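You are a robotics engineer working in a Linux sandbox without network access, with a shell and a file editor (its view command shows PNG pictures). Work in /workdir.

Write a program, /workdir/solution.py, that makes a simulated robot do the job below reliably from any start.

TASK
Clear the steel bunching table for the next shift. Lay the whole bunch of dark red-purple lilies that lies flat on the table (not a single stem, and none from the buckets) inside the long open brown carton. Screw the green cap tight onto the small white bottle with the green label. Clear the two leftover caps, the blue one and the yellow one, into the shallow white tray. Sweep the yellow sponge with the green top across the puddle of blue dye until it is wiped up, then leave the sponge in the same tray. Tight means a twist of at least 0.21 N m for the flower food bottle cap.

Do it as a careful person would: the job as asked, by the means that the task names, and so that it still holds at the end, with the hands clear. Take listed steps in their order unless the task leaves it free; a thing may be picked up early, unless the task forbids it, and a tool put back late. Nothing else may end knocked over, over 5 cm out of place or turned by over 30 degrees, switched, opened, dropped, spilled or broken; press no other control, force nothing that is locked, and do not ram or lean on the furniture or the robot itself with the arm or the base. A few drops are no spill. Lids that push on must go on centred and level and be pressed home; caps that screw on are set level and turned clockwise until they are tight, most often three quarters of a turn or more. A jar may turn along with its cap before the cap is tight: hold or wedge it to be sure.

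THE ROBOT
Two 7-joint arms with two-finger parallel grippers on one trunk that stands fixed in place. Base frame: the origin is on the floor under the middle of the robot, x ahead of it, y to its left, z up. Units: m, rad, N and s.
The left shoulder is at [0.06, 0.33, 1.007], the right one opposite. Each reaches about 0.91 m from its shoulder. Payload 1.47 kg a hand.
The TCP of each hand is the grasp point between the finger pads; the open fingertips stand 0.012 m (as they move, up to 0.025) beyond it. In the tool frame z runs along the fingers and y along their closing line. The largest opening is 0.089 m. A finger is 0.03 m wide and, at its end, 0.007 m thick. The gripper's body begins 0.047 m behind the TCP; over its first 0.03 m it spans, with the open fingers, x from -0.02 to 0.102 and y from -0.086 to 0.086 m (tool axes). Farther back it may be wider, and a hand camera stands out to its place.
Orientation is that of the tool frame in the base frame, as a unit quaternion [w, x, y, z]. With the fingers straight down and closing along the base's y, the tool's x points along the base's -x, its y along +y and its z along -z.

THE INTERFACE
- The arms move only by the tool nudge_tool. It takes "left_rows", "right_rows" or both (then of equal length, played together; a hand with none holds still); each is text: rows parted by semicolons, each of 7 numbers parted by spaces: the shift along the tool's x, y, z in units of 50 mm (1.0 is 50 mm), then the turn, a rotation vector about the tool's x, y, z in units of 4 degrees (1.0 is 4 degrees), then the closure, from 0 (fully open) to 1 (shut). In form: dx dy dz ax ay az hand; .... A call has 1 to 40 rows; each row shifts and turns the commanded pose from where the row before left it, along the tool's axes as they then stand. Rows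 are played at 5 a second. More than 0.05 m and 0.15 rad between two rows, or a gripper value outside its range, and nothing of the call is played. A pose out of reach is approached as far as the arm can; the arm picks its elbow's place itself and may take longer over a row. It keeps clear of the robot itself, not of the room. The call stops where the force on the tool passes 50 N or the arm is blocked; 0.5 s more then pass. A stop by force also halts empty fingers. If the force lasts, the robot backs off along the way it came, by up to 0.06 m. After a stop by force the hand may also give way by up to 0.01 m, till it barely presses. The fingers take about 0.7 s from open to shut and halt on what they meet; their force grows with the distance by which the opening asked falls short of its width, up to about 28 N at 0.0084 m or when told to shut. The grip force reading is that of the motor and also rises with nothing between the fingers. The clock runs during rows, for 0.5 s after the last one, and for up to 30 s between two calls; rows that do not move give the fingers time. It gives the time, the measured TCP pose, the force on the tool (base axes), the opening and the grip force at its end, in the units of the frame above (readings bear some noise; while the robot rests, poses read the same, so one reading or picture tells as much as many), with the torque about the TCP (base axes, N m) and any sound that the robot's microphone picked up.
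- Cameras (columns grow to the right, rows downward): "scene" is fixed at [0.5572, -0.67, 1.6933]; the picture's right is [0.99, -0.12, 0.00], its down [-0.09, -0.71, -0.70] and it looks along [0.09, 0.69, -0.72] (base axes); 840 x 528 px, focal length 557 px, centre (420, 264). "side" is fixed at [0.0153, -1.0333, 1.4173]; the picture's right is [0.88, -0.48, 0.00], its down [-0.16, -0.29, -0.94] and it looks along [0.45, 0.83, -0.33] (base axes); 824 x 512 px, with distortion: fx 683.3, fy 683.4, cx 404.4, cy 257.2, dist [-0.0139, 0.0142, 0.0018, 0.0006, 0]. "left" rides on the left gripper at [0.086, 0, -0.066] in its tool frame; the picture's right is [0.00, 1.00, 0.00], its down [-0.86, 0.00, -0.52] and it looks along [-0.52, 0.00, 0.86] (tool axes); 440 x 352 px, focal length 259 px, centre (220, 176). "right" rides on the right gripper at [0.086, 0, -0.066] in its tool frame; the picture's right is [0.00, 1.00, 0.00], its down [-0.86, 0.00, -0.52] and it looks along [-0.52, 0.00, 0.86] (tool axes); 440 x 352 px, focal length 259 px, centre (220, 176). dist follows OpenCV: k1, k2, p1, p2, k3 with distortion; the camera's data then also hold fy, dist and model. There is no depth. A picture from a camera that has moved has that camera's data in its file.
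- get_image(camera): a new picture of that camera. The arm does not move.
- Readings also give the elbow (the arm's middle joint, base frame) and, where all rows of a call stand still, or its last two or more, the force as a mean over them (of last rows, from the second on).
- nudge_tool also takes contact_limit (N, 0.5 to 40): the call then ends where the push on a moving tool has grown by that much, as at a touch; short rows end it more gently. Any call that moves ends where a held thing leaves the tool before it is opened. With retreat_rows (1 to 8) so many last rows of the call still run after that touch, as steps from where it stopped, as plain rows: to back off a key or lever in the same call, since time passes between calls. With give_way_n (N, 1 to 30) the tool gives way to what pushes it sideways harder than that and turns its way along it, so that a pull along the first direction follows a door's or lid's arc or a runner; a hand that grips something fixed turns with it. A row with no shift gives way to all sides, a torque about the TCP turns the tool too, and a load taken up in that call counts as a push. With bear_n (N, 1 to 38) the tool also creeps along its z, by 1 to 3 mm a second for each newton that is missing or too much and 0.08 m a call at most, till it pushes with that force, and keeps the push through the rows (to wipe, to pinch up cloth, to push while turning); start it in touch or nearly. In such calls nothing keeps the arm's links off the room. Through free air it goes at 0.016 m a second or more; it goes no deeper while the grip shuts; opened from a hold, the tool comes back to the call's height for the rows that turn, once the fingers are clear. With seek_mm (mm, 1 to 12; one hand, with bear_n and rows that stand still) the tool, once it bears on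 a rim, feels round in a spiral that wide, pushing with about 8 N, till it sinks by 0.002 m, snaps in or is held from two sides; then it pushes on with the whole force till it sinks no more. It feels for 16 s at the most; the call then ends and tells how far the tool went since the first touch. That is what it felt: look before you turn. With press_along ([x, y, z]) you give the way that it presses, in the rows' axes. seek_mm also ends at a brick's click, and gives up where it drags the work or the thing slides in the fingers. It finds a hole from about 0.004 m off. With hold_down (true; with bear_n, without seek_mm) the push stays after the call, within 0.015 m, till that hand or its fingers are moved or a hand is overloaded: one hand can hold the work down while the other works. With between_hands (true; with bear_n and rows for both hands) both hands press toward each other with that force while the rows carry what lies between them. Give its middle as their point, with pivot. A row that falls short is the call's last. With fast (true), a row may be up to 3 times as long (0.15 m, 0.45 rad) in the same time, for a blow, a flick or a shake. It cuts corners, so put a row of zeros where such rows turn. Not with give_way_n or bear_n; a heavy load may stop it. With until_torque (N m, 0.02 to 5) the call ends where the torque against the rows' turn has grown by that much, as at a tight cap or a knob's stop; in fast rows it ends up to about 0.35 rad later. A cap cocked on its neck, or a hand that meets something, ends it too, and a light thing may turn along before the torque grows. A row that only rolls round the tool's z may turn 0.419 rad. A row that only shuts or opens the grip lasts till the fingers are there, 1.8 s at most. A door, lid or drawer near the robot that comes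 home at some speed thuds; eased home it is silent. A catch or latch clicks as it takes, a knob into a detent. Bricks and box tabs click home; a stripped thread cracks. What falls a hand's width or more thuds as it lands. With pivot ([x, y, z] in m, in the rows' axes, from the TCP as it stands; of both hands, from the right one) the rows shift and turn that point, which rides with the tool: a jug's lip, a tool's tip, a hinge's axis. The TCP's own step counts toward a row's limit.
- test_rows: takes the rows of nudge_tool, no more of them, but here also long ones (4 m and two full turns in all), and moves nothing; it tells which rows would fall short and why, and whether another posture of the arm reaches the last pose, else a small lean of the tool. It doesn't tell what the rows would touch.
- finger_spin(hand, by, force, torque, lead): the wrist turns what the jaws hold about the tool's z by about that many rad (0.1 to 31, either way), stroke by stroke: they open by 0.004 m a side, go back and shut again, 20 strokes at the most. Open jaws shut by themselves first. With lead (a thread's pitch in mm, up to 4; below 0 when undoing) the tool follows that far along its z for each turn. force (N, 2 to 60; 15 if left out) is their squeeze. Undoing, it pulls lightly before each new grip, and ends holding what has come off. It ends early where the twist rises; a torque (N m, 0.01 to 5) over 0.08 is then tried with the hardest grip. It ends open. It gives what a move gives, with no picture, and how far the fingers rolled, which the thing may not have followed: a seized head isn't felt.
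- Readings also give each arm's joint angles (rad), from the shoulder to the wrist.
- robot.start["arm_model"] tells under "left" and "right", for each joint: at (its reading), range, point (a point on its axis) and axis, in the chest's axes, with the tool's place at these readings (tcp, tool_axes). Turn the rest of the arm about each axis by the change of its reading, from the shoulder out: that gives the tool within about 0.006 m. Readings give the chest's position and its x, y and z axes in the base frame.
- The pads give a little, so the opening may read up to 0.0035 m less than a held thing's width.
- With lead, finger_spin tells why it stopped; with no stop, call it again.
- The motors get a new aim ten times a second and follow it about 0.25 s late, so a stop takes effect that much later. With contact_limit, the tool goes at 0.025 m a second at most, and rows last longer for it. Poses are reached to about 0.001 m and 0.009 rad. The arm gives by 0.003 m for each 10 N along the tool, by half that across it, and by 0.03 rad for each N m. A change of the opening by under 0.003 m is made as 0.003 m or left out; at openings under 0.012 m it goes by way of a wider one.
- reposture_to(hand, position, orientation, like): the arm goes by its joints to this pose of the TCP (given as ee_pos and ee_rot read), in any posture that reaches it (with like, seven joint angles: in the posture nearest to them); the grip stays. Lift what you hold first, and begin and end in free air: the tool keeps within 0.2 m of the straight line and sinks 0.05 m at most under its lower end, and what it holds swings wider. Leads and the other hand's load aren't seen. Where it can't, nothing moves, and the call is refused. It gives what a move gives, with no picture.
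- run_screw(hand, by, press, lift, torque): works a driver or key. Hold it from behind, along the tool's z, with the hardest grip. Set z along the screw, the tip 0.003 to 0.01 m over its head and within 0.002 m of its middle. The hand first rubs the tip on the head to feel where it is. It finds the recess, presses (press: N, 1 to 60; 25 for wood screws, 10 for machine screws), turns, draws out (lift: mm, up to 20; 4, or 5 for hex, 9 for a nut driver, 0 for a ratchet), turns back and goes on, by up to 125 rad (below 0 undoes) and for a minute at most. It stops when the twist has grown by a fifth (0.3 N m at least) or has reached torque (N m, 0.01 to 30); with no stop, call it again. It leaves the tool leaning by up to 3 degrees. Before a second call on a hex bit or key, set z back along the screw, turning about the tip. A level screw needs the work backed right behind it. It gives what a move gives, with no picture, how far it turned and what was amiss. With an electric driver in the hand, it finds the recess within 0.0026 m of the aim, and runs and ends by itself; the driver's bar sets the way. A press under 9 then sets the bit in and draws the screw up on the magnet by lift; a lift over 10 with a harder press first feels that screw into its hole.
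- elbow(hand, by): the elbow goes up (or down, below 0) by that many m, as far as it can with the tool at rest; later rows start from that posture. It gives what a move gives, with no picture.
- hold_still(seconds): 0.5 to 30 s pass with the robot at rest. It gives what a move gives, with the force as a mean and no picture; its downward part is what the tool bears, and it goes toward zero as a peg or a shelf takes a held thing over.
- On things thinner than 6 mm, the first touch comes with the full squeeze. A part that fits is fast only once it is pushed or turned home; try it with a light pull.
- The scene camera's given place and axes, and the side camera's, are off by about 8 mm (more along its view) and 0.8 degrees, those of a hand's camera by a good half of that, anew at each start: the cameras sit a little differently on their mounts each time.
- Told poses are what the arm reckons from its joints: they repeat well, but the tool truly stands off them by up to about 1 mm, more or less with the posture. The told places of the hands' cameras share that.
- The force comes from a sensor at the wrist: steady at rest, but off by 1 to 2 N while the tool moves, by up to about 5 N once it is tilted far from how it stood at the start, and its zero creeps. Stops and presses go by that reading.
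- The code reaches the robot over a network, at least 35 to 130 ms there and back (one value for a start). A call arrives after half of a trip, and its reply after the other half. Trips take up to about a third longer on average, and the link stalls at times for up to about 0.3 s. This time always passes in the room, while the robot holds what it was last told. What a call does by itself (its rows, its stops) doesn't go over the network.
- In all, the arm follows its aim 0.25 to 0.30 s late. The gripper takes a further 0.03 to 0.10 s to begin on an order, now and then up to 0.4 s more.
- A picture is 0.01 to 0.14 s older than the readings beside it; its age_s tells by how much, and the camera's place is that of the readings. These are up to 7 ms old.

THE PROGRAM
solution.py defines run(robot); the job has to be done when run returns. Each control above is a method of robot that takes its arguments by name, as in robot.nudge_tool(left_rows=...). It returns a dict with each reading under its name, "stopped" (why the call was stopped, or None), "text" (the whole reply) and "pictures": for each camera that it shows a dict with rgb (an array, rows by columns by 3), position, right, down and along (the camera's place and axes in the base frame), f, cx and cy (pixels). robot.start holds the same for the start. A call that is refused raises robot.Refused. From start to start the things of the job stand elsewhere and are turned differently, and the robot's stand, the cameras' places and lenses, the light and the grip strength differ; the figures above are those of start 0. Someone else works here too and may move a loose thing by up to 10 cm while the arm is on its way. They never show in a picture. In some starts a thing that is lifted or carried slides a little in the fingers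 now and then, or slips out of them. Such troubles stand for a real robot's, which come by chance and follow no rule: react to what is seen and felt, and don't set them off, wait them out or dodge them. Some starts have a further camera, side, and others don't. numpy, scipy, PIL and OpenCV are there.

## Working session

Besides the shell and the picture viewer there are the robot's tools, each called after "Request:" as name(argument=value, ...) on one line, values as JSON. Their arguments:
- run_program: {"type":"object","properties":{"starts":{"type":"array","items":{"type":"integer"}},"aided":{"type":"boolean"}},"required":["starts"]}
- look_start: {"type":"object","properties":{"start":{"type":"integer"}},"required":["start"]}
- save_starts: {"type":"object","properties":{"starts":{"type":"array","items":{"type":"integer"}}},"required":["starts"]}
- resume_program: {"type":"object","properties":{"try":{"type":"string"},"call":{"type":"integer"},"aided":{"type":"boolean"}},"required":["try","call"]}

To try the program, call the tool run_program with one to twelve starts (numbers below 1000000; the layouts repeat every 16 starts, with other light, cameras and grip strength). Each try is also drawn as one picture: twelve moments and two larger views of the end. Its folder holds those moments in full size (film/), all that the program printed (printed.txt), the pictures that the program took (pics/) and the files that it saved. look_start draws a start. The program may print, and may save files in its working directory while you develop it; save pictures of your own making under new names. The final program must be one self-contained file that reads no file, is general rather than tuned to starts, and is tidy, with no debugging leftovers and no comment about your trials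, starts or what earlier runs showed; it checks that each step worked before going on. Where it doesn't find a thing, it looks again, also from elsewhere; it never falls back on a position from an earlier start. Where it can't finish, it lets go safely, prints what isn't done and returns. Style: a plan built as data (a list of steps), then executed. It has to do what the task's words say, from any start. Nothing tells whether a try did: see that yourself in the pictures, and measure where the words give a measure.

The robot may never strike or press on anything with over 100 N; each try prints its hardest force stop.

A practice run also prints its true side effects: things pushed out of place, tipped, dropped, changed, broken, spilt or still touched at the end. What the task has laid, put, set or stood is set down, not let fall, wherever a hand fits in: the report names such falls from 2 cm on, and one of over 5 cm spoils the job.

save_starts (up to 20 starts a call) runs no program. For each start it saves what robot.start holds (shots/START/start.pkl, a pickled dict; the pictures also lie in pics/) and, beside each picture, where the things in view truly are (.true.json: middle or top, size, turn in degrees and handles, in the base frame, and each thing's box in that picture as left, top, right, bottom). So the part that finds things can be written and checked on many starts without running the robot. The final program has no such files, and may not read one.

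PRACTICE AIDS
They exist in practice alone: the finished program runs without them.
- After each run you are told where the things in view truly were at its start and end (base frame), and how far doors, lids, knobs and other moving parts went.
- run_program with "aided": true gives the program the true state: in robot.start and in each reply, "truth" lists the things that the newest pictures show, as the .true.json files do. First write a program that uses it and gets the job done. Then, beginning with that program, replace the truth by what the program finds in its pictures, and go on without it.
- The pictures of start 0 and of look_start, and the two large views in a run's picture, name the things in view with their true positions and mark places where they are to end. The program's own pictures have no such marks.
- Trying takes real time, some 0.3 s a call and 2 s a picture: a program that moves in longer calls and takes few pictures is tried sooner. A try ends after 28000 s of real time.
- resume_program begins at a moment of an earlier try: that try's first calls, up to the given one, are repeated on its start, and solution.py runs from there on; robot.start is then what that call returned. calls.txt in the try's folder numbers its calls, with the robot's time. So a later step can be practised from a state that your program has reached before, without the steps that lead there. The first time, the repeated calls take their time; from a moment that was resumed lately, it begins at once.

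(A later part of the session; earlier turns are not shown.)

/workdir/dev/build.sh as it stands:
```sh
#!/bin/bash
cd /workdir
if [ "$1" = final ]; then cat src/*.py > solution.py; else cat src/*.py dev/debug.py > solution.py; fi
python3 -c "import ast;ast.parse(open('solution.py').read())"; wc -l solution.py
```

```bash
cd /workdir && cat src/60_bunch.py src/70_caps.py src/80_wipe.py src/90_plan.py dev/debug.py
```

```text
# ---------------------------------------------------------------- the bunch

STEMS_OPENING, STEMS_RELEASE = 0.064, 0.042
STEMS_DEPTH = 0.008         # of the stems beyond the TCP
GENTLE_GAP = 0.012          # the most that may be left under the bunch when it is let go
FINGER_HALF_WIDTH = 0.015


@dataclass
class Lay:
    """A way to lay the bunch: where and at what pitch it is held, and how low that gets it."""
    behind: float
    pitch: float
    pose: np.ndarray
    gap: float


def stems_direction(bunch):
    return unit(level(bunch.yaw) + BUNCH_SLOPE * UP)


def bunch_balls(bunch):
    along = np.linspace(0.015, BUNCH_LENGTH - 0.05, 20) - BUNCH_BALANCE
    return np.column_stack([bunch.at + along[:, None] * stems_direction(bunch),
                            np.interp(along, (0, 0.25), (0.015, 0.058))])


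def stems_pose(bunch, behind, pitch, roll):
    """The pose that holds the stems so far behind the balance point, the camera toward the blooms."""
    direction = stems_direction(bunch)
    side = unit(np.cross(direction, UP))
    axes = np.column_stack([direction, side, np.cross(direction, side)]) @ turn([roll, 0, 0]) @ turn([0, pitch, 0])
    return pose_of(bunch.at - behind * direction - STEMS_DEPTH * axes[:, 2], axes)


def lowest_lay(job, behind, pitches):
    """The lowest that the left hand gets the bunch into the carton with such a hold."""
    arm, carton = job.left, job.things["carton"]
    blocks = job.blocks("table", "bunch", "tray", "sponge", *CAPS)
    resting = WALL + STEMS_HEIGHT - CARTON_SIZE[2]

    def laid(values):
        along, across, gap, yaw, pitch, roll, _ = values
        bunch = Thing(carton.place([along, across, resting + gap]), carton.yaw + np.pi + yaw)
        return bunch_balls(bunch), stems_pose(bunch, behind, pitch, roll)

    def margins(values):
        balls, pose = laid(values)
        inside = CARTON_SIZE[:2] / 2 - WALL - abs(carton.local(balls[:, :3]))[:, :2] - balls[:, 3:]
        return np.concatenate([inside[[0, -1]].ravel() - 0.010, gaps(blocks, *arm.body(pose, STEMS_RELEASE, balls[:0]))[0],
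                               [arm.slack(pose)]]) - values[6]

    bounds = [(-0.1, 0.1), (-0.1, 0.1), (0, 0.2), (-0.3, 0.3), pitches, (0, 1.0), (0.004, 0.012)]
    answers = [minimize(lambda v: v[2] - v[6] + 0.004 * v[4] ** 2, [0.04, across, 0.08, 0, pitches[1], roll, 0.004],
                        bounds=bounds, constraints={"type": "ineq", "fun": margins}).x
               for across, roll in ((0.03, 0.45), (0, 0.6), (-0.02, 0.8))]
    answers = [values for values in answers if margins(values).min() > -0.001]
    best = best_of(answers, [values[6] - values[2] for values in answers], "the carton is out of reach")
    return Lay(behind, best[4], laid(best)[1], best[2])


def choose_lay(job):
    """Of the holds that can lay the bunch gently, the nearest to its balance point."""
    lays = []
    for behind, pitch in ((0.0, 0.43), (0.03, 0.43), (0.06, 0.1), (0.09, 0.1)):
        lays.append(lowest_lay(job, behind, (0.0, pitch)))
        if lays[-1].gap < GENTLE_GAP / 2:
            break
    return min(lays, key=lambda lay: lay.gap)


def nudge_carton(job, by):
    """Draws the carton's left end nearer with the shut fingers or, below zero, pushes it away."""
    arm, carton = job.left, job.things["carton"]
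    away = carton.yaw - np.pi / 2
    spot = np.array([CARTON_SIZE[0] / 3, CARTON_SIZE[1] / 2, 0])
    if by > 0:
        touch = pose_at(carton.place(spot - [0, WALL, 0]), away, np.radians(28), (-FINGER_HALF_WIDTH, 0, 0))
    else:
        touch = pose_at(carton.place(spot - 0.03 * UP), away, np.radians(50), (FINGER_HALF_WIDTH, 0, fingertip(0.02)))
    clear = 0.012 * np.sign(by) * level(away)
    start, end = shifted(touch, clear), shifted(touch, -by * level(away))
    arm.grip(0.02)
    arm.go(raised(start, 0.045))
    arm.move(start, contact_limit=3)
    arm.follow([end], contact_limit=8)
    arm.move(shifted(arm.pose, clear), raised(shifted(arm.pose, clear), 0.05))
    arm.grip(OPEN)
    job.see_carton()
    job.carton_drawn_by += (carton.place(spot) - job.things["carton"].place(spot)) @ level(away)


def room_to_draw(job):
    """How far the carton's left end can come nearer before its wall meets something."""
    carton = job.things["carton"]
    along = np.linspace(-0.5, 0.5, 67) * CARTON_SIZE[0]
    share = 0.15 + 0.85 * (along / CARTON_SIZE[0] + 0.5) / (1 / 3 + 0.5)
    blocks = job.blocks("table", "carton")
    for by in np.arange(0.04 - job.carton_drawn_by, 0.008, -0.002):
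        wall = np.column_stack([along, CARTON_SIZE[1] / 2 + by * share, np.full_like(along, 0.01 - CARTON_SIZE[2])])
        if gaps(blocks, carton.place(wall), 0).min() > 0.005:
            return by
    return 0.0


def take_bunch(job, lay):
    arm = job.left
    for _ in range(4):
        bunch = job.locate("bunch")
        poses = np.array([stems_pose(bunch, lay.behind, lay.pitch, roll) for roll in angles(0, 30, 5)])
        ease = arm.ease(poses, job.blocks("table", "bunch"), STEMS_OPENING, (0.07, 0.14))
        pose = best_of(poses, ease - 0.01 * abs(angles(0, 30, 5) - 0.17), "there is no room to take the bunch")
        arm.grip(STEMS_OPENING)
        arm.go(arm.above(pose, 0.07))
        aside = stems_offset(arm.look(), bunch, -lay.behind - 0.06, -lay.behind)
        if aside is None or abs(aside) > 0.01:
            continue
        bunch.at = bunch.place([0, aside, 0])
        pose = shifted(pose, aside * level(bunch.yaw + np.pi / 2))
        if not arm.follow([pose], contact_limit=4) and 0.018 < arm.grip(0) < 0.036:
            arm.take_up("bunch", bunch_balls(bunch))
            return
        arm.grip(STEMS_OPENING)
        arm.move(arm.above(pose, 0.07))
    raise StepFailed("the fingers did not get the stems")


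def lay_bunch(job):
    arm = job.left
    lay = choose_lay(job)
    for _ in range(2):
        if lay.gap > GENTLE_GAP and room_to_draw(job):
            nudge_carton(job, room_to_draw(job))
            lay = choose_lay(job)
    if lay.gap > 0.04:
        raise StepFailed("the carton is too far away to lay the bunch in it")
    take_bunch(job, lay)
    arm.move(raised(arm.pose, 0.03), step=0.01)
    arm.go(arm.above(lay.pose, 0.125 - lay.gap))
    arm.move(arm.above(lay.pose, 0.06), step=0.015)
    if arm.lower(lay.pose) + lay.gap > 0.04:
        raise StepFailed("the bunch met something on the way down")
    arm.let_go(STEMS_RELEASE)
    del job.things["bunch"]
    out = shifted(arm.pose, -0.04 * axes_of(arm.pose)[:, 2] + 0.01 * UP)
    arm.move(out, arm.above(out, 0.09), step=0.015)
    arm.grip(OPEN)


def bunch_in_carton(job):
    view, carton = job.see_carton(), job.things["carton"]
    inside = [np.all(abs(carton.local(coloured_points(view, colour, carton.at[2])))[:, :2] < CARTON_SIZE[:2] / 2, 1)
              for colour in ("bloom", "stem")]
    return inside[0].sum() > 100 and inside[1].sum() > 500


def return_carton(job):
    if not carton_in_place(job):
        nudge_carton(job, -job.carton_drawn_by)


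def carton_in_place(job):
    return job.carton_drawn_by < 0.01


# ---------------------------------------------------------------- taking small things

CAP_OPENING, CAP_GRIP = 0.058, 0.033
SPONGE_OPENING, SPONGE_GRIP = 0.075, 0.045


def low_grasp(point, spin, tilt, width):
    """The pose whose fingertips reach down to just that point, with the pads over it."""
    corner = point - level(spin) * FINGER_HALF_WIDTH * (1 - tilt / np.radians(55))
    return pose_at(corner, spin, tilt, (-FINGER_HALF_WIDTH, 0, fingertip(width)))


def balls_of(name, thing):
    """A cap or the sponge as balls in the base frame."""
    if name == "sponge":
        radius = 0.008
        offsets = [np.multiply(corner, SPONGE_SIZE / 2 - radius) * (1.05, 1.05, 1) - SPONGE_SIZE[2] / 2 * UP
                   for corner in product((-1, 0, 1), (-1, 0, 1), (-1, 1))]
    else:
        radius = CAP_HEIGHT / 2
        offsets = (CAP_RADIUS - radius) * level(angles(0, 300, 60)) - radius * UP
    return np.column_stack([thing.place(offsets), np.full(len(offsets), radius)])


def carried(arm, pose, middle, places, twists):
    """The poses that bring a held thing's middle to these places, keeping it level."""
    return np.array([shifted(swung(pose, middle, arm.bearing(place) + twist - pose[3]), place - middle)
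                     for place in places for twist in twists])


def cap_grasp(job, name, places):
    """The arm and the pose that take a cap best, and can bring its top to one of the places."""
    top, blocks = job.things[name].at, job.blocks("table", name)
    options, scores = [], []
    for arm, tilt in product((job.left, job.right), angles(10, 50, 5)):
        poses = np.array([low_grasp(top - (CAP_HEIGHT - 0.003) * UP, arm.bearing(top) + twist, tilt, 2 * CAP_RADIUS)
                          for twist in angles(-105, 105, 15)])
        here = arm.ease(poses, blocks, CAP_OPENING)
        there = arm.ease(carried(arm, poses[0], top, places, angles(-60, 60, 20)), blocks, CAP_OPENING)
        options.append((arm, poses[here.argmax()]))
        scores.append(here.max() + there.max() - 0.02 * abs(tilt - 0.3))
    return best_of(options, scores, f"there is no room to take the {name}")


def sponge_grasp(job):
    """The right hand's best pose across the sponge's short side."""
    arm, sponge = job.right, job.things["sponge"]
    holds = np.array(list(product((sponge.yaw, sponge.yaw + np.pi), angles(15, 55, 8), (0, 0.01, 0.02))))
    poses = np.array([low_grasp(sponge.at - 0.024 * UP - back * level(spin), spin, tilt, SPONGE_GRIP)
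                      for spin, tilt, back in holds])
    ease = arm.ease(poses, job.blocks("table", "sponge"), SPONGE_OPENING)
    return arm, best_of(poses, ease - holds @ (0, 0.015, 0.5), "there is no room to take the sponge")


def take(job, name, choose_grasp, opening, grip):
    """Takes a cap or the sponge, looking again on the way in case it was moved; gives the arm."""
    job.locate(name)
    for _ in range(6):
        arm, pose = choose_grasp()
        expected = job.things[name].at
        arm.other.park()
        arm.asked_width = opening
        arm.go(arm.above(pose, 0.06))
        moved = job.has_moved(name, arm.look(), 0.006)
        if moved is None:
            job.locate(name)
        if moved is not False:
            continue
        pose = shifted(pose, job.things[name].at - expected)
        if not arm.follow([raised(pose, 0.02), pose], contact_limit=3):
            arm.grip(grip)
            if arm.feels_load():
                arm.take_up(name, balls_of(name, job.things[name]))
                arm.move(raised(pose, 0.015), step=0.01)
                return arm
            arm.grip(opening)
        arm.move(arm.above(pose, 0.06))
    raise StepFailed(f"the fingers did not get the {name}")


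def take_cap(job, name, places):
    return take(job, name, lambda: cap_grasp(job, name, places()), CAP_OPENING, CAP_GRIP)


# ---------------------------------------------------------------- the bottle

TIGHT_TWIST = 0.30          # N m, with a margin over the 0.21 that is asked for
THREAD_PITCH = 3            # mm


def cap_in_hand(arm, view):
    """The middle of the held cap's top, as the hand's camera sees it."""
    top = find_held_cap(view, arm.load_middle() + CAP_HEIGHT / 2 * UP)
    if top is None:
        raise StepFailed("the green cap does not sit level in the fingers")
    return top


def seat_cap(job):
    job.bottle_capped = False
    if "bottle" not in job.things:
        job.locate("bottle")
    arm = take_cap(job, "green cap", lambda: [job.things["bottle"].at + (CAP_HEIGHT + 0.01) * UP])
    for _ in range(4):
        over = job.things["bottle"].at + (CAP_HEIGHT / 2 + 0.012) * UP
        poses = carried(arm, arm.pose, arm.load_middle(), [over], angles(-60, 60, 10))
        pose = best_of(poses, arm.ease(poses, job.blocks(), CAP_OPENING), "the bottle is out of reach")
        arm.go(shifted(pose, 0.01 * UP - 0.045 * level(pose[3])))
        view = arm.look(past_fingers=False)
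        moved = job.has_moved("bottle", view, 0.008)
        if moved is None:
            job.locate("bottle")
        if moved is False:
            break
    else:
        raise StepFailed("the bottle does not stay in its place")
    on_rim = shifted(arm.pose, job.things["bottle"].at + CAP_HEIGHT * UP - cap_in_hand(arm, view))
    arm.move(raised(on_rim, 0.012), step=0.015)
    if arm.lower(on_rim, force=2, beyond=0.011) > 0.004:
        raise StepFailed("the cap met something above the bottle's neck")
    arm.let_go(CAP_OPENING)
    del job.things["green cap"]
    job.bottle_capped = True
    arm.move(shifted(arm.pose, -0.06 * axes_of(arm.pose)[:, 2]), step=0.015)


def cap_on_bottle(job):
    arm, bottle = job.right, job.things["bottle"].at
    view = job.look_from(arm, arm.viewpoint(bottle, 0.22, arm.bearing(bottle), np.radians(30)))
    cap = find_cap(view, "green", job.table + CAPPED_HEIGHT, [bottle])
    job.bottle_capped = bool(cap)
    return job.bottle_capped


def bottle_hold(job):
    """How the left hand holds the bottle from the side, camera down, so that the right can turn the cap.

    Gives the holding pose, the least shift that brings the cap into reach and the right hand's pose."""
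    left, right, bottle = job.left, job.right, job.things["bottle"].at
    blocks = job.blocks("bottle")
    shifts = np.array([(x, y, 0) for x, y in product(np.linspace(-0.12, 0.12, 49), repeat=2)])
    turning = pose_at(at_height(bottle, job.table + CAPPED_HEIGHT + 0.013), right.bearing(bottle))
    foot = at_height(bottle, job.table + 0.01)
    way = foot + shifts[:, None] * np.linspace(0.2, 1, 5)[:, None]
    room = gaps(job.blocks("table", "bottle"), np.vstack([way, [[foot] * 5]]), BOTTLE_RADIUS).min(1)
    shifts = shifts[(right.slack(shifted(turning, shifts)) > 0.012) & (room[:-1] >= min(room[-1], 0.01))]

    holds = np.array(list(product(angles(-70, 70, 10), angles(55, 70, 5), (0.085, 0.093, 0.1))))
    holds = holds[abs(holds[:, 0]) > 0.3]
    leans = left.bearing(bottle) + holds[:, 0]
    poses = np.array([pose_at(at_height(bottle, job.table + height), lean + np.pi, tilt, (0, 0, 0.006), lean)
                      for lean, (_, tilt, height) in zip(leans, holds)])
    liking = -abs(holds - (-0.4, 1.13, 0.093)) @ (0.006, 0.03, 0.2)
    room = np.min([left.clearance(shifted(poses, -back * axes_of(poses)[..., 2]), blocks, OPEN)
                   for back in (0, 0.03, 0.06)], axis=0)
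    for shift in shifts[np.argsort(norm(shifts))][:60]:
        there = shifted(poses, shift)
        least = np.minimum(room, left.clearance(there, blocks, OPEN))
        usable = ((least > 0.006) & (np.minimum(left.slack(poses), left.slack(there)) > 0.008)
                  & (abs(left.twist(there)) < 2.9))
        if usable.any():
            scores = np.where(usable, np.minimum(least, 0.015) + liking, -np.inf)
            return poses[scores.argmax()], shift, shifted(turning, shift)
    raise StepFailed("there is no room to hold the bottle")


def hold_bottle(job):
    """Closes the left hand on the bottle while the right camera watches; gives the planned poses."""
    left, right = job.left, job.right
    for _ in range(4):
        if not cap_on_bottle(job):
            job.bottle_capped = True
            job.locate("bottle")
            continue
        job.note(right.look(), ["bottle"])
        pose, shift, turning = bottle_hold(job)
        before = shifted(pose, -0.065 * axes_of(pose)[:, 2])
        left.asked_width = OPEN
        left.go(before)
        if job.has_moved("bottle", right.look(), 0.003) is not False:
            continue
        if not left.follow([pose], contact_limit=3) and job.has_moved("bottle", right.look(), 0.003) is False:
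            left.grip(2 * BOTTLE_RADIUS + 0.004)
            left.grip(2 * BOTTLE_RADIUS - 0.009)
            if left.feels_load():
                left.take_up("bottle", np.array([[*pose[:3], BOTTLE_RADIUS]]))
                return pose, shift, turning
            left.grip(OPEN)
        left.move(before)
    raise StepFailed("the fingers did not get the bottle")


def shift_bottle(arm, pose):
    if travel(arm.unwound(pose) - arm.pose) > 0.004:
        arm.move(raised(arm.pose, 0.005), raised(pose, 0.005), step=0.005)
        arm.lower(pose, force=4, beyond=0.0)


def turn_cap(job, turning):
    """Turns the cap with the right hand till the twist is reached."""
    arm = job.right
    top = at_height(turning, job.table + CAPPED_HEIGHT)
    over = arm.within_reach(pose_at(top + 0.06 * UP, turning[3], np.radians(10)), 0.008)
    arm.asked_width = 0.055
    arm.go(over, blocks=job.blocks() + [Block(Thing(top), rounding=BOTTLE_RADIUS)])
    cap = find_cap(arm.look(), "green", top[2], [top])
    if not cap or norm(cap.at - top) > 0.01:
        raise StepFailed("the cap is not on the bottle")
    turning = shifted(turning, cap.at - top)
    arm.move(raised(turning, 0.018))
    arm.move(turning, contact_limit=3)
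    rolled = 0.0
    while not job.cap_tight and rolled < 12:
        reply = job.call("finger_spin", hand=arm.side, by=6.3, force=20, torque=TIGHT_TWIST, lead=THREAD_PITCH)
        rolled += max(abs(reply["fingers rolled"]), 3)
        job.cap_tight = "torque asked" in (reply["stopped"] or "")
    arm.grip(0.06)
    arm.move(raised(arm.pose, 0.02))
    arm.go(over, blocks=job.blocks() + [Block(Thing(top), rounding=CAP_RADIUS)])


def release_bottle(arm):
    arm.let_go(OPEN)
    arm.move(shifted(arm.pose, -0.075 * axes_of(arm.pose)[:, 2]), step=0.015)


def tighten_cap(job):
    pose, shift, turning = hold_bottle(job)
    shift_bottle(job.left, shifted(pose, shift))
    turn_cap(job, turning)
    shift_bottle(job.left, pose)
    release_bottle(job.left)


def cap_is_tight(job):
    return job.cap_tight and cap_on_bottle(job)


# ---------------------------------------------------------------- the tray

def tray_places(job, name):
    """Where the middle of a thing may go in the tray: the caps share one end, the sponge has the rest."""
    tray = job.things["tray"]
    floor = WALL - TRAY_SIZE[2]
    if name == "sponge":
        return tray.place([(x, y, floor + SPONGE_SIZE[2] / 2)
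                           for x, y in product(np.linspace(-0.05, 0.05, 11), (-0.015, 0, 0.015))])
    ends = [np.sign(tray.local(job.things[cap].at)[0]) for cap in CAPS
            if cap != name and cap in job.things and job.in_tray(job.things[cap].at)]
    return tray.place([(0.066 * end, y, floor + CAP_HEIGHT / 2)
                       for end, y in product(ends or (1, -1), (0.034, -0.034))])


def put_in_tray(job, arm, opening):
    name = arm.holding
    poses = carried(arm, arm.pose, arm.load_middle(), tray_places(job, name), angles(-90, 90, 10))
    pose = best_of(poses, arm.ease(poses, job.blocks("table"), opening), f"the tray has no room for the {name}")
    arm.go(arm.above(pose, TRAY_SIZE[2] + 0.008), margin=0.012)
    del job.things[name]
    arm.set_down(pose, opening)


def clear_cap(job, name):
    arm = take_cap(job, name, lambda: tray_places(job, name) + CAP_HEIGHT / 2 * UP)
    put_in_tray(job, arm, 0.05)


def lies_in_tray(job, name):
    return job.in_tray(job.locate(name).at)


# ---------------------------------------------------------------- the dye

WIPE_FORCE = 5              # N


def see_dye(job):
    """Points of the table that are blue with dye, seen by the left hand."""
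    arm = job.left
    for y, x in ((0.2, 0.52), (0.28, 0.5), (0.2, 0.42)):
        view = job.look_from(arm, job.overview(arm, y, x))
        points = coloured_points(view, "dye", job.table)
        open_table = np.min([block.plan_distance(points) for block in job.blocks("table")], axis=0) > 0.015
        along, across, _ = job.things["carton"].local(points).T
        points = points[open_table & (abs(along) < 0.4) & (across > CARTON_SIZE[1] / 2) & (across < 0.39)]
        if len(points) > 3 or job.dye is not None:
            job.dye = points
            return points
    raise StepFailed("the dye is not to be seen")


def choose_stroke(job, dye, height):
    """The two ends of the stroke that takes the held sponge, long side first, over the most dye."""
    arm, blocks = job.right, job.blocks("table")
    pose, middle = arm.pose, arm.load_middle()
    strokes, scores = [], []
    for twist in angles(-120, 120, 15):
        patch = Thing(at_height(dye.mean(0), height), arm.bearing(dye.mean(0)) + twist)
        across, along, _ = patch.local(dye).T
        turned = swung(pose, middle, patch.yaw - pose[3])
        stations = np.arange(along.min() - 0.035, along.max() + 0.04, 0.008)
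        for aside in (0, -0.01, 0.01, -0.02, 0.02, -0.035, 0.035):
            lane = (across.min() + across.max()) / 2 + aside
            poses = shifted(turned, patch.place([(lane, station, 0) for station in stations]) - middle)
            usable = np.isfinite(arm.ease(poses, blocks, SPONGE_GRIP, ())) & (arm.clearance(poses, blocks) > 0.012)
            run = max(np.split(np.arange(len(usable)), np.nonzero(~usable)[0]), key=lambda part: usable[part].sum())
            run = run[usable[run]]
            if len(run) < 4:
                continue
            beyond = np.maximum(stations[run[0]] - along, along - stations[run[-1]])
            depth = np.minimum(SPONGE_SIZE[0] / 2 - abs(across - lane), SPONGE_SIZE[1] / 2 - beyond)
            strokes.append((poses[run[0]], poses[run[-1]]))
            scores.append(np.clip(depth / 0.012, 0, 1).mean() - 0.002 * abs(twist) - 0.1 * abs(aside))
    return best_of(strokes, scores, "the dye is out of reach")


def take_sponge(job):
    if job.right.holding != "sponge":
        take(job, "sponge", lambda: sponge_grasp(job), SPONGE_OPENING, SPONGE_GRIP)


def wipe_dye(job):
    arm = job.right
    for _ in range(5):
        if len(see_dye(job)) <= 3:
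            return
        take_sponge(job)
        job.left.park()
        start, end = choose_stroke(job, job.dye, job.table + SPONGE_SIZE[2] / 2)
        arm.go(raised(start, 0.015), margin=0.012)
        arm.lower(start, force=3)
        down = [float(v) for v in -UP @ axes_of(start)]
        height = arm.pose[2] - start[2]
        arm.follow(raised(np.array([end, start]), height), step=0.012, bear_n=WIPE_FORCE, press_along=down)
        arm.move(raised(start, 0.015), step=0.01)
        arm.go(raised(arm.taken_at, 0.015), margin=0.012)


def dye_is_gone(job):
    return len(job.dye) <= 3


def stow_sponge(job):
    take_sponge(job)
    put_in_tray(job, job.right, SPONGE_OPENING)


# ---------------------------------------------------------------- the plan

@dataclass
class Step:
    goal: str
    action: callable
    check: callable
    needs: tuple = ("survey the table",)


PLAN = [
    Step("survey the table", survey, lambda job: "carton" in job.things, needs=()),
    Step("lay the lilies in the carton", lay_bunch, bunch_in_carton),
    Step("leave the carton where it stood", return_carton, carton_in_place),
    Step("set the green cap on the bottle", seat_cap, cap_on_bottle),
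    Step("screw the green cap tight", tighten_cap, cap_is_tight, needs=("set the green cap on the bottle",)),
    Step("put the blue cap in the tray",
         lambda job: clear_cap(job, "blue cap"), lambda job: lies_in_tray(job, "blue cap")),
    Step("put the yellow cap in the tray",
         lambda job: clear_cap(job, "yellow cap"), lambda job: lies_in_tray(job, "yellow cap")),
    Step("wipe up the dye", wipe_dye, dye_is_gone),
    Step("leave the sponge in the tray", stow_sponge, lambda job: lies_in_tray(job, "sponge")),
]
ATTEMPTS = 3


def free_hand(arm):
    """Puts what the hand holds back where it came from, and takes the hand out of the way."""
    width = min(float(arm.read("grip_width")) + 0.025, OPEN)
    if arm.holding == "bottle":
        shift_bottle(arm, arm.taken_at)
        release_bottle(arm)
    elif arm.holding and arm.feels_load():
        arm.go(raised(arm.taken_at, 0.03), margin=0.012)
        arm.set_down(arm.taken_at, width)
    else:
        arm.let_go(width)
    arm.park()


def free_hands(job):
    for arm in (job.right, job.left, job.right):
        try:
            free_hand(arm)
        except (StepFailed, job.robot.Refused) as trouble:
            print(f"Freeing the {arm.side} hand: {trouble}")


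def carry_out(job, step):
    for _ in range(ATTEMPTS):
        try:
            step.action(job)
            if step.check(job):
                return True
            print(f"To {step.goal}: the check says no")
        except (StepFailed, job.robot.Refused) as trouble:
            print(f"To {step.goal}: {trouble}")
        free_hands(job)
    return False


def run(robot):
    job, done = Job(robot), []
    for step in PLAN:
        if all(goal in done for goal in step.needs) and carry_out(job, step):
            done.append(step.goal)
    free_hands(job)
    missing = [step.goal for step in PLAN if step.goal not in done]
    print("Not done: " + "; ".join(missing) if missing else "All done.")


# ---- DEV ONLY
import pickle, time, traceback
np.set_printoptions(precision=4, suppress=True, linewidth=200)
_log = open("log.txt", "w"); _pics = []
def L(*a): print(*a, file=_log, flush=True)
_call = Job.call
def _dcall(self, control, **k):
    who = ">".join(f.name for f in traceback.extract_stack()[-7:-1] if f.name not in ("play", "follow", "carry_out", "_dco", "<lambda>", "run", "_run"))
    r = _call(self, control, **k)
    h = "left" if "left_rows" in k or k.get("hand") == "left" else "right"; arm = getattr(self, h)
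    extra = {a: b for a, b in r.items() if a not in self.robot.start and a != "truth" and "joints allow" not in a and "mean force" not in a}
    self.n = getattr(self, "n", 0) + 1
    L(f"#{self.n} t{r['t']:.1f} {who} {h} n{k.get(h + '_rows', '').count(';') + 1}", {a: b for a, b in k.items() if "rows" not in a} or "", "p", arm.pose.round(3), "sl%.3f" % arm.slack(arm.pose), "F", r[h + "_ft_force"], "M", r[h + "_moment"], "w", r[h + "_grip_width"], r[h + "_finger_force"], "q", np.round(r[h + "_joint angles"], 1).tolist(), "el", np.round(r[h + "_elbow"], 2).tolist(), "STOP " + ("touch" if "changed by as much" in r["stopped"] else r["stopped"]) if r["stopped"] else "", extra or "")
    return r
Job.call = _dcall
def _dlook(self, past_fingers=True):
    r = self.job.robot.get_image(camera=self.side); picture = r["pictures"][self.side]
    self.job.n = getattr(self.job, "n", 0) + 1
    pose, fingers = self.pose, finger_balls(float(self.read("grip_width")))
    fingers[:, :3] = pose[:3] + fingers[:, :3] @ axes_of(pose).T
    f = fingers if past_fingers else []
    _pics.append(dict(n=self.job.n, side=self.side, picture={a: b for a, b in picture.items() if a != "rgb"}, fingers=f, mount=self.mount.copy(), table=self.job.table, truth=r.get("truth"), pose=pose, who=[f.name for f in traceback.extract_stack()[-5:-1]]))
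    L(f"#{self.job.n} LOOK {self.side}", *[f"| {t['name'][:4]}{t['name'][-3:]} {t['centre']} {t.get('yaw', '')} {t.get('tilt', '') or ''}" for t in r.get("truth") or [] if _changed(t)])
    return View(self.side, picture, f, self.mount)
_seen = {}
def _changed(t):
    if "centre" not in t or "chrys" in t["name"] or "daisy" in t["name"]: return False
    k = (tuple(t["centre"]), t.get("yaw"), t.get("tilt")); c = _seen.get(t["name"]) != k; _seen[t["name"]] = k; return c
Arm.look = _dlook
_note = Job.note
def _dnote(self, view, *a, **k):
    got = _note(self, view, *a, **k); L("    saw", *[f"| {n} {self.things[n].at[:2]} {np.degrees(self.things[n].yaw):.0f}" for n in got]); return got
Job.note = _dnote
def _trace(name):
    f = globals()[name]
    def g(*a, **k):
        t = time.process_time(); r = f(*a, **k); L(f"    {name} ->", r, "%.1fs" % (time.process_time() - t)); return r
    globals()[name] = g
for _n in "calibrate find_carton choose_lay stems_offset room_to_draw cap_in_hand bottle_hold choose_stroke".split():
    if _n in globals(): _trace(_n)
_co = carry_out
def _dco(job, step):
    L("=====", step.goal); r = _co(job, step); L("=====", step.goal, r, job.readings["t"]); pickle.dump(_pics, open("views.pkl", "wb")); return r
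carry_out = _dco
_print = print
def print(*a, **k):
    _print(*a, **k)
    if "file" not in k: _print("PRINT", *a, file=_log, flush=True)
```

```bash
cd /workdir && dev/build.sh
```

```text
1593 solution.py
```

Request:
run_program(starts=[0,4,11,12], aided=true)

```text
start 0: the program ran to its end; ended at 480 s after 236 calls; force stops 0; side effects: none; picture: runs/010_start0/film.png
truly, at the start (base frame, m): alstroemeria bunch middle [0.549, 0.473, 0.9], turned -88.0 degrees; open bouquet carton middle [0.85, 0.0, 0.922], turned -90.0 degrees; flower food bottle middle [0.634, -0.089, 0.944], turned -45.0 degrees; blue dye bottle cap middle [0.67, 0.24, 0.868], turned -90.0 degrees; ornament tray middle [0.58, -0.26, 0.877], turned 0.0 degrees; buffer bottle cap middle [0.67, 0.14, 0.868], turned -90.0 degrees; sponge middle [0.517, -0.089, 0.876]
truly, at the end (base frame, m): alstroemeria bunch middle [0.854, 0.037, 0.904], turned -103.0 degrees; open bouquet carton middle [0.85, 0.0, 0.922], turned -90.0 degrees; flower food bottle middle [0.633, -0.087, 0.944], turned -41.0 degrees; blue dye bottle cap middle [0.644, -0.291, 0.872], turned -149.0 degrees; ornament tray middle [0.58, -0.26, 0.877], turned 0.0 degrees; buffer bottle cap middle [0.644, -0.225, 0.872], turned -87.0 degrees; sponge middle [0.55, -0.257, 0.88]; daisy bunch middle [0.72, -0.449, 1.137], turned 135.0 degrees; chrysanthemum bunch middle [0.721, 0.442, 1.137], turned -135.0 degrees; chrysanthemum bunch middle [0.721, 0.601, 1.137], turned 135.0 degrees; daisy bunch middle [0.72, -0.609, 1.137], turned -135.0 degrees
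All done.

start 4: the program ran to its end; ended at 632 s after 320 calls; force stops 0; side effects: none; picture: runs/010_start4/film.png
truly, at the start (base frame, m): alstroemeria bunch middle [0.599, 0.473, 0.9], turned -88.0 degrees; open bouquet carton middle [0.9, 0.0, 0.922], turned -90.0 degrees; flower food bottle middle [0.678, -0.034, 0.944], turned -75.0 degrees; blue dye bottle cap middle [0.72, 0.24, 0.868], turned -90.0 degrees; ornament tray middle [0.63, -0.26, 0.877], turned 0.0 degrees; buffer bottle cap middle [0.72, 0.14, 0.868], turned -90.0 degrees; sponge middle [0.577, -0.017, 0.876]
truly, at the end (base frame, m): alstroemeria bunch middle [0.906, 0.056, 0.906], turned -102.0 degrees; open bouquet carton middle [0.903, 0.007, 0.922], turned -90.0 degrees; flower food bottle middle [0.678, -0.038, 0.944], turned -76.0 degrees; blue dye bottle cap middle [0.694, -0.228, 0.872], turned -112.0 degrees; ornament tray middle [0.63, -0.26, 0.877], turned 0.0 degrees; buffer bottle cap middle [0.722, 0.138, 0.868], turned -91.0 degrees; sponge middle [0.611, -0.277, 0.88]; daisy bunch middle [0.77, -0.449, 1.137], turned 135.0 degrees; chrysanthemum bunch middle [0.771, 0.442, 1.137], turned -135.0 degrees; chrysanthemum bunch middle [0.771, 0.601, 1.137], turned 135.0 degrees; daisy bunch middle [0.77, -0.609, 1.137], turned -135.0 degrees
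To put the yellow cap in the tray: the right hand did not get there: it fell short
To put the yellow cap in the tray: there is no clear way for the right hand
To put the yellow cap in the tray: there is no clear way for the right hand
Not done: put the yellow cap in the tray

start 11: the program ran to its end; ended at 700 s after 336 calls; force stops 0; side effects: none; picture: runs/010_start11/film.png
truly, at the start (base frame, m): alstroemeria bunch middle [0.599, 0.373, 0.9], turned -88.0 degrees; open bouquet carton middle [0.9, -0.1, 0.922], turned -90.0 degrees; flower food bottle middle [0.731, -0.189, 0.944], turned -9.0 degrees; blue dye bottle cap middle [0.72, 0.14, 0.868], turned -90.0 degrees; ornament tray middle [0.63, -0.36, 0.877], turned 0.0 degrees; buffer bottle cap middle [0.72, 0.04, 0.868], turned -90.0 degrees; sponge middle [0.537, -0.105, 0.876]
truly, at the end (base frame, m): alstroemeria bunch middle [0.896, -0.043, 0.904], turned -101.0 degrees; open bouquet carton middle [0.898, -0.093, 0.922], turned -90.0 degrees; flower food bottle middle [0.729, -0.19, 0.944], turned -10.0 degrees; blue dye bottle cap middle [0.694, -0.327, 0.872], turned -115.0 degrees; ornament tray middle [0.63, -0.36, 0.877], turned 0.0 degrees; buffer bottle cap middle [0.693, -0.394, 0.872], turned -150.0 degrees; sponge middle [0.598, -0.357, 0.88]; chrysanthemum bunch middle [0.771, 0.501, 1.137], turned 135.0 degrees; daisy bunch middle [0.77, -0.549, 1.137], turned 135.0 degrees; chrysanthemum bunch middle [0.771, 0.342, 1.137], turned -135.0 degrees
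All done.

start 12: the program ran to its end; ended at 495 s after 238 calls; force stops 0; side effects: none; picture: runs/010_start12/film.png
truly, at the start (base frame, m): alstroemeria bunch middle [0.549, 0.423, 0.9], turned -88.0 degrees; open bouquet carton middle [0.85, -0.05, 0.922], turned -90.0 degrees; flower food bottle middle [0.607, -0.097, 0.944], turned -88.0 degrees; blue dye bottle cap middle [0.67, 0.19, 0.868], turned -90.0 degrees; ornament tray middle [0.598, -0.271, 0.877], turned -91.0 degrees; buffer bottle cap middle [0.67, 0.09, 0.868], turned -90.0 degrees; sponge middle [0.516, -0.083, 0.876]
truly, at the end (base frame, m): alstroemeria bunch middle [0.854, -0.004, 0.907], turned -102.0 degrees; open bouquet carton middle [0.849, -0.05, 0.922], turned -90.0 degrees; flower food bottle middle [0.607, -0.094, 0.944], turned -91.0 degrees; blue dye bottle cap middle [0.629, -0.205, 0.872], turned -78.0 degrees; ornament tray middle [0.598, -0.271, 0.877], turned -91.0 degrees; buffer bottle cap middle [0.564, -0.203, 0.872], turned -111.0 degrees; sponge middle [0.594, -0.291, 0.88]; daisy bunch middle [0.72, -0.499, 1.137], turned 135.0 degrees; chrysanthemum bunch middle [0.721, 0.392, 1.137], turned -135.0 degrees; chrysanthemum bunch middle [0.721, 0.551, 1.137], turned 135.0 degrees; daisy bunch middle [0.72, -0.659, 1.137], turned -135.0 degrees
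All done.
```

```bash
cd /workdir; cat dev/sum.py dev/lg.sh; grep -n "=====\|PRINT\|STOP" runs/010_start4/log.txt | cut -c1-220
```

```text
import sys,glob,re
for r in sorted(glob.glob('/workdir/runs/'+sys.argv[1]+'*'),key=lambda s:(s[14:17],int(s.split('start')[1]))):
    print('##',r[14:])
    for l in open(r+'/log.txt'):
        l=l.rstrip()
        if l.startswith('PRINT') or 'sound' in l or 'hear' in l or ('STOP' in l and not ('STOP touch' in l and 'lower' in l)) or (len(sys.argv)>2 and re.search(sys.argv[2],l)):
            l=re.sub(r' q \[.*?\]| M \[.*?\]|np.float64| el \[.*?\]','',l); print('  ',l[:int(sys.argv[3]) if len(sys.argv)>3 else 330])
#!/bin/bash
# lg.sh run from to [width]
awk -v a=$2 -v b=$3 '/^#[0-9]+ /{n=substr($1,2)+0} n>=a&&n<=b' /workdir/runs/$1/log.txt | sed -E 's/ M \[[^]]*\]//; s/np.float64//g; s/  +/ /g; s/<module>>//' | cut -c1-${4:-260}
1:===== survey the table
78:===== survey the table True 87.5
79:===== lay the lilies in the carton
117:#89 t175.4 lay_bunch>lower left n9 {'contact_limit': 2.5} p [ 0.88   0.087  0.91  -1.758  0.587 -0.449] sl0.005 F [0.1, -0.2, -0.5] M [0.22, 0.07, -0.08] w 0.0353 25.5 q [0.2, 1.2, -0.0, 0.6, 0.5, 0.7, -1.8] el [0.34
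125:===== lay the lilies in the carton True 185.8
126:===== leave the carton where it stood
137:===== leave the carton where it stood True 201.9
138:===== set the green cap on the bottle
156:#118 t229.7 seat_cap>lower left n13 {'contact_limit': 2} p [ 0.673 -0.029  1.056 -0.544  0.679 -0.398] sl0.138 F [-0.3, 0.0, 0.4] M [0.04, 0.02, 0.01] w 0.0372 16.7 q [1.1, 0.4, -0.6, 1.7, 0.5, 0.3, -0.4] el [0.16, 0
167:===== set the green cap on the bottle True 245.4
168:===== screw the green cap tight
191:#147 t297.7 <module>>tighten_cap>turn_cap right n1 {'hand': 'right', 'by': 6.3, 'force': 20, 'torque': 0.3, 'lead': 3} p [ 0.643 -0.064  1.039 -0.076 -0.008  0.   ] sl0.017 F [-0.6, -0.1, 0.4] M [0.02, -0.09, -0.01] 
198:#154 t308.7 tighten_cap>shift_bottle>lower left n5 {'contact_limit': 4} p [ 0.68  -0.03   0.959  1.562 -0.011 -1.134] sl0.085 F [0.0, -0.1, -0.7] M [0.08, -0.04, 0.01] w 0.0644 21.0 q [0.1, 0.7, 0.3, 1.4, 1.1, 1.0, 1
206:===== screw the green cap tight True 320.6
207:===== put the blue cap in the tray
235:#187 t373.6 clear_cap>put_in_tray>set_down>lower right n10 {'contact_limit': 2.5} p [ 0.684 -0.231  0.893  0.335  0.826  0.291] sl0.253 F [-0.4, 0.0, 0.9] M [-0.02, 0.04, -0.04] w 0.0372 16.7 q [0.1, 0.4, -0.2, 2.1, 
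245:===== put the blue cap in the tray True 387.4
246:===== put the yellow cap in the tray
256:PRINT To put the yellow cap in the tray: the right hand did not get there: it fell short
281:PRINT To put the yellow cap in the tray: there is no clear way for the right hand
285:#229 t459.7 free_hands>free_hand>set_down>lower right n9 {'contact_limit': 2.5} p [0.714 0.134 0.888 0.612 0.569 0.4  ] sl0.063 F [0.1, 0.2, 1.4] M [-0.02, 0.05, -0.03] w 0.0372 16.9 q [0.5, 0.9, 0.2, 1.3, -0.3, 0.3,
312:PRINT To put the yellow cap in the tray: there is no clear way for the right hand
316:#257 t516.2 free_hands>free_hand>set_down>lower right n9 {'contact_limit': 2.5} p [0.715 0.134 0.89  0.619 0.573 0.4  ] sl0.063 F [-0.4, 0.2, 1.3] M [-0.04, 0.01, -0.04] w 0.0372 16.8 q [0.6, 0.9, 0.1, 1.3, -0.2, 0.3
327:===== put the yellow cap in the tray False 531.0
328:===== wipe up the dye
353:#289 t569.9 wipe_dye>lower right n10 {'contact_limit': 3} p [0.621 0.023 0.894 0.393 0.888 0.369] sl0.229 F [-0.2, 0.2, 2.8] M [-0.01, 0.08, -0.06] w 0.0468 6.1 q [1.4, 0.7, -0.8, 1.8, 2.5, 0.1, -1.9] el [0.14, -0.12
364:===== wipe up the dye True 590.9
365:===== leave the sponge in the tray
374:#308 t612.3 stow_sponge>put_in_tray>set_down>lower right n10 {'contact_limit': 2.5} p [ 0.59  -0.271  0.898 -0.253  0.933 -0.243] sl0.351 F [-0.2, 0.5, 2.3] M [0.01, 0.06, -0.04] w 0.0468 6.7 q [0.1, 0.1, 0.1, 2.4, -
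382:===== leave the sponge in the tray True 621.2
389:PRINT Not done: put the yellow cap in the tray
```

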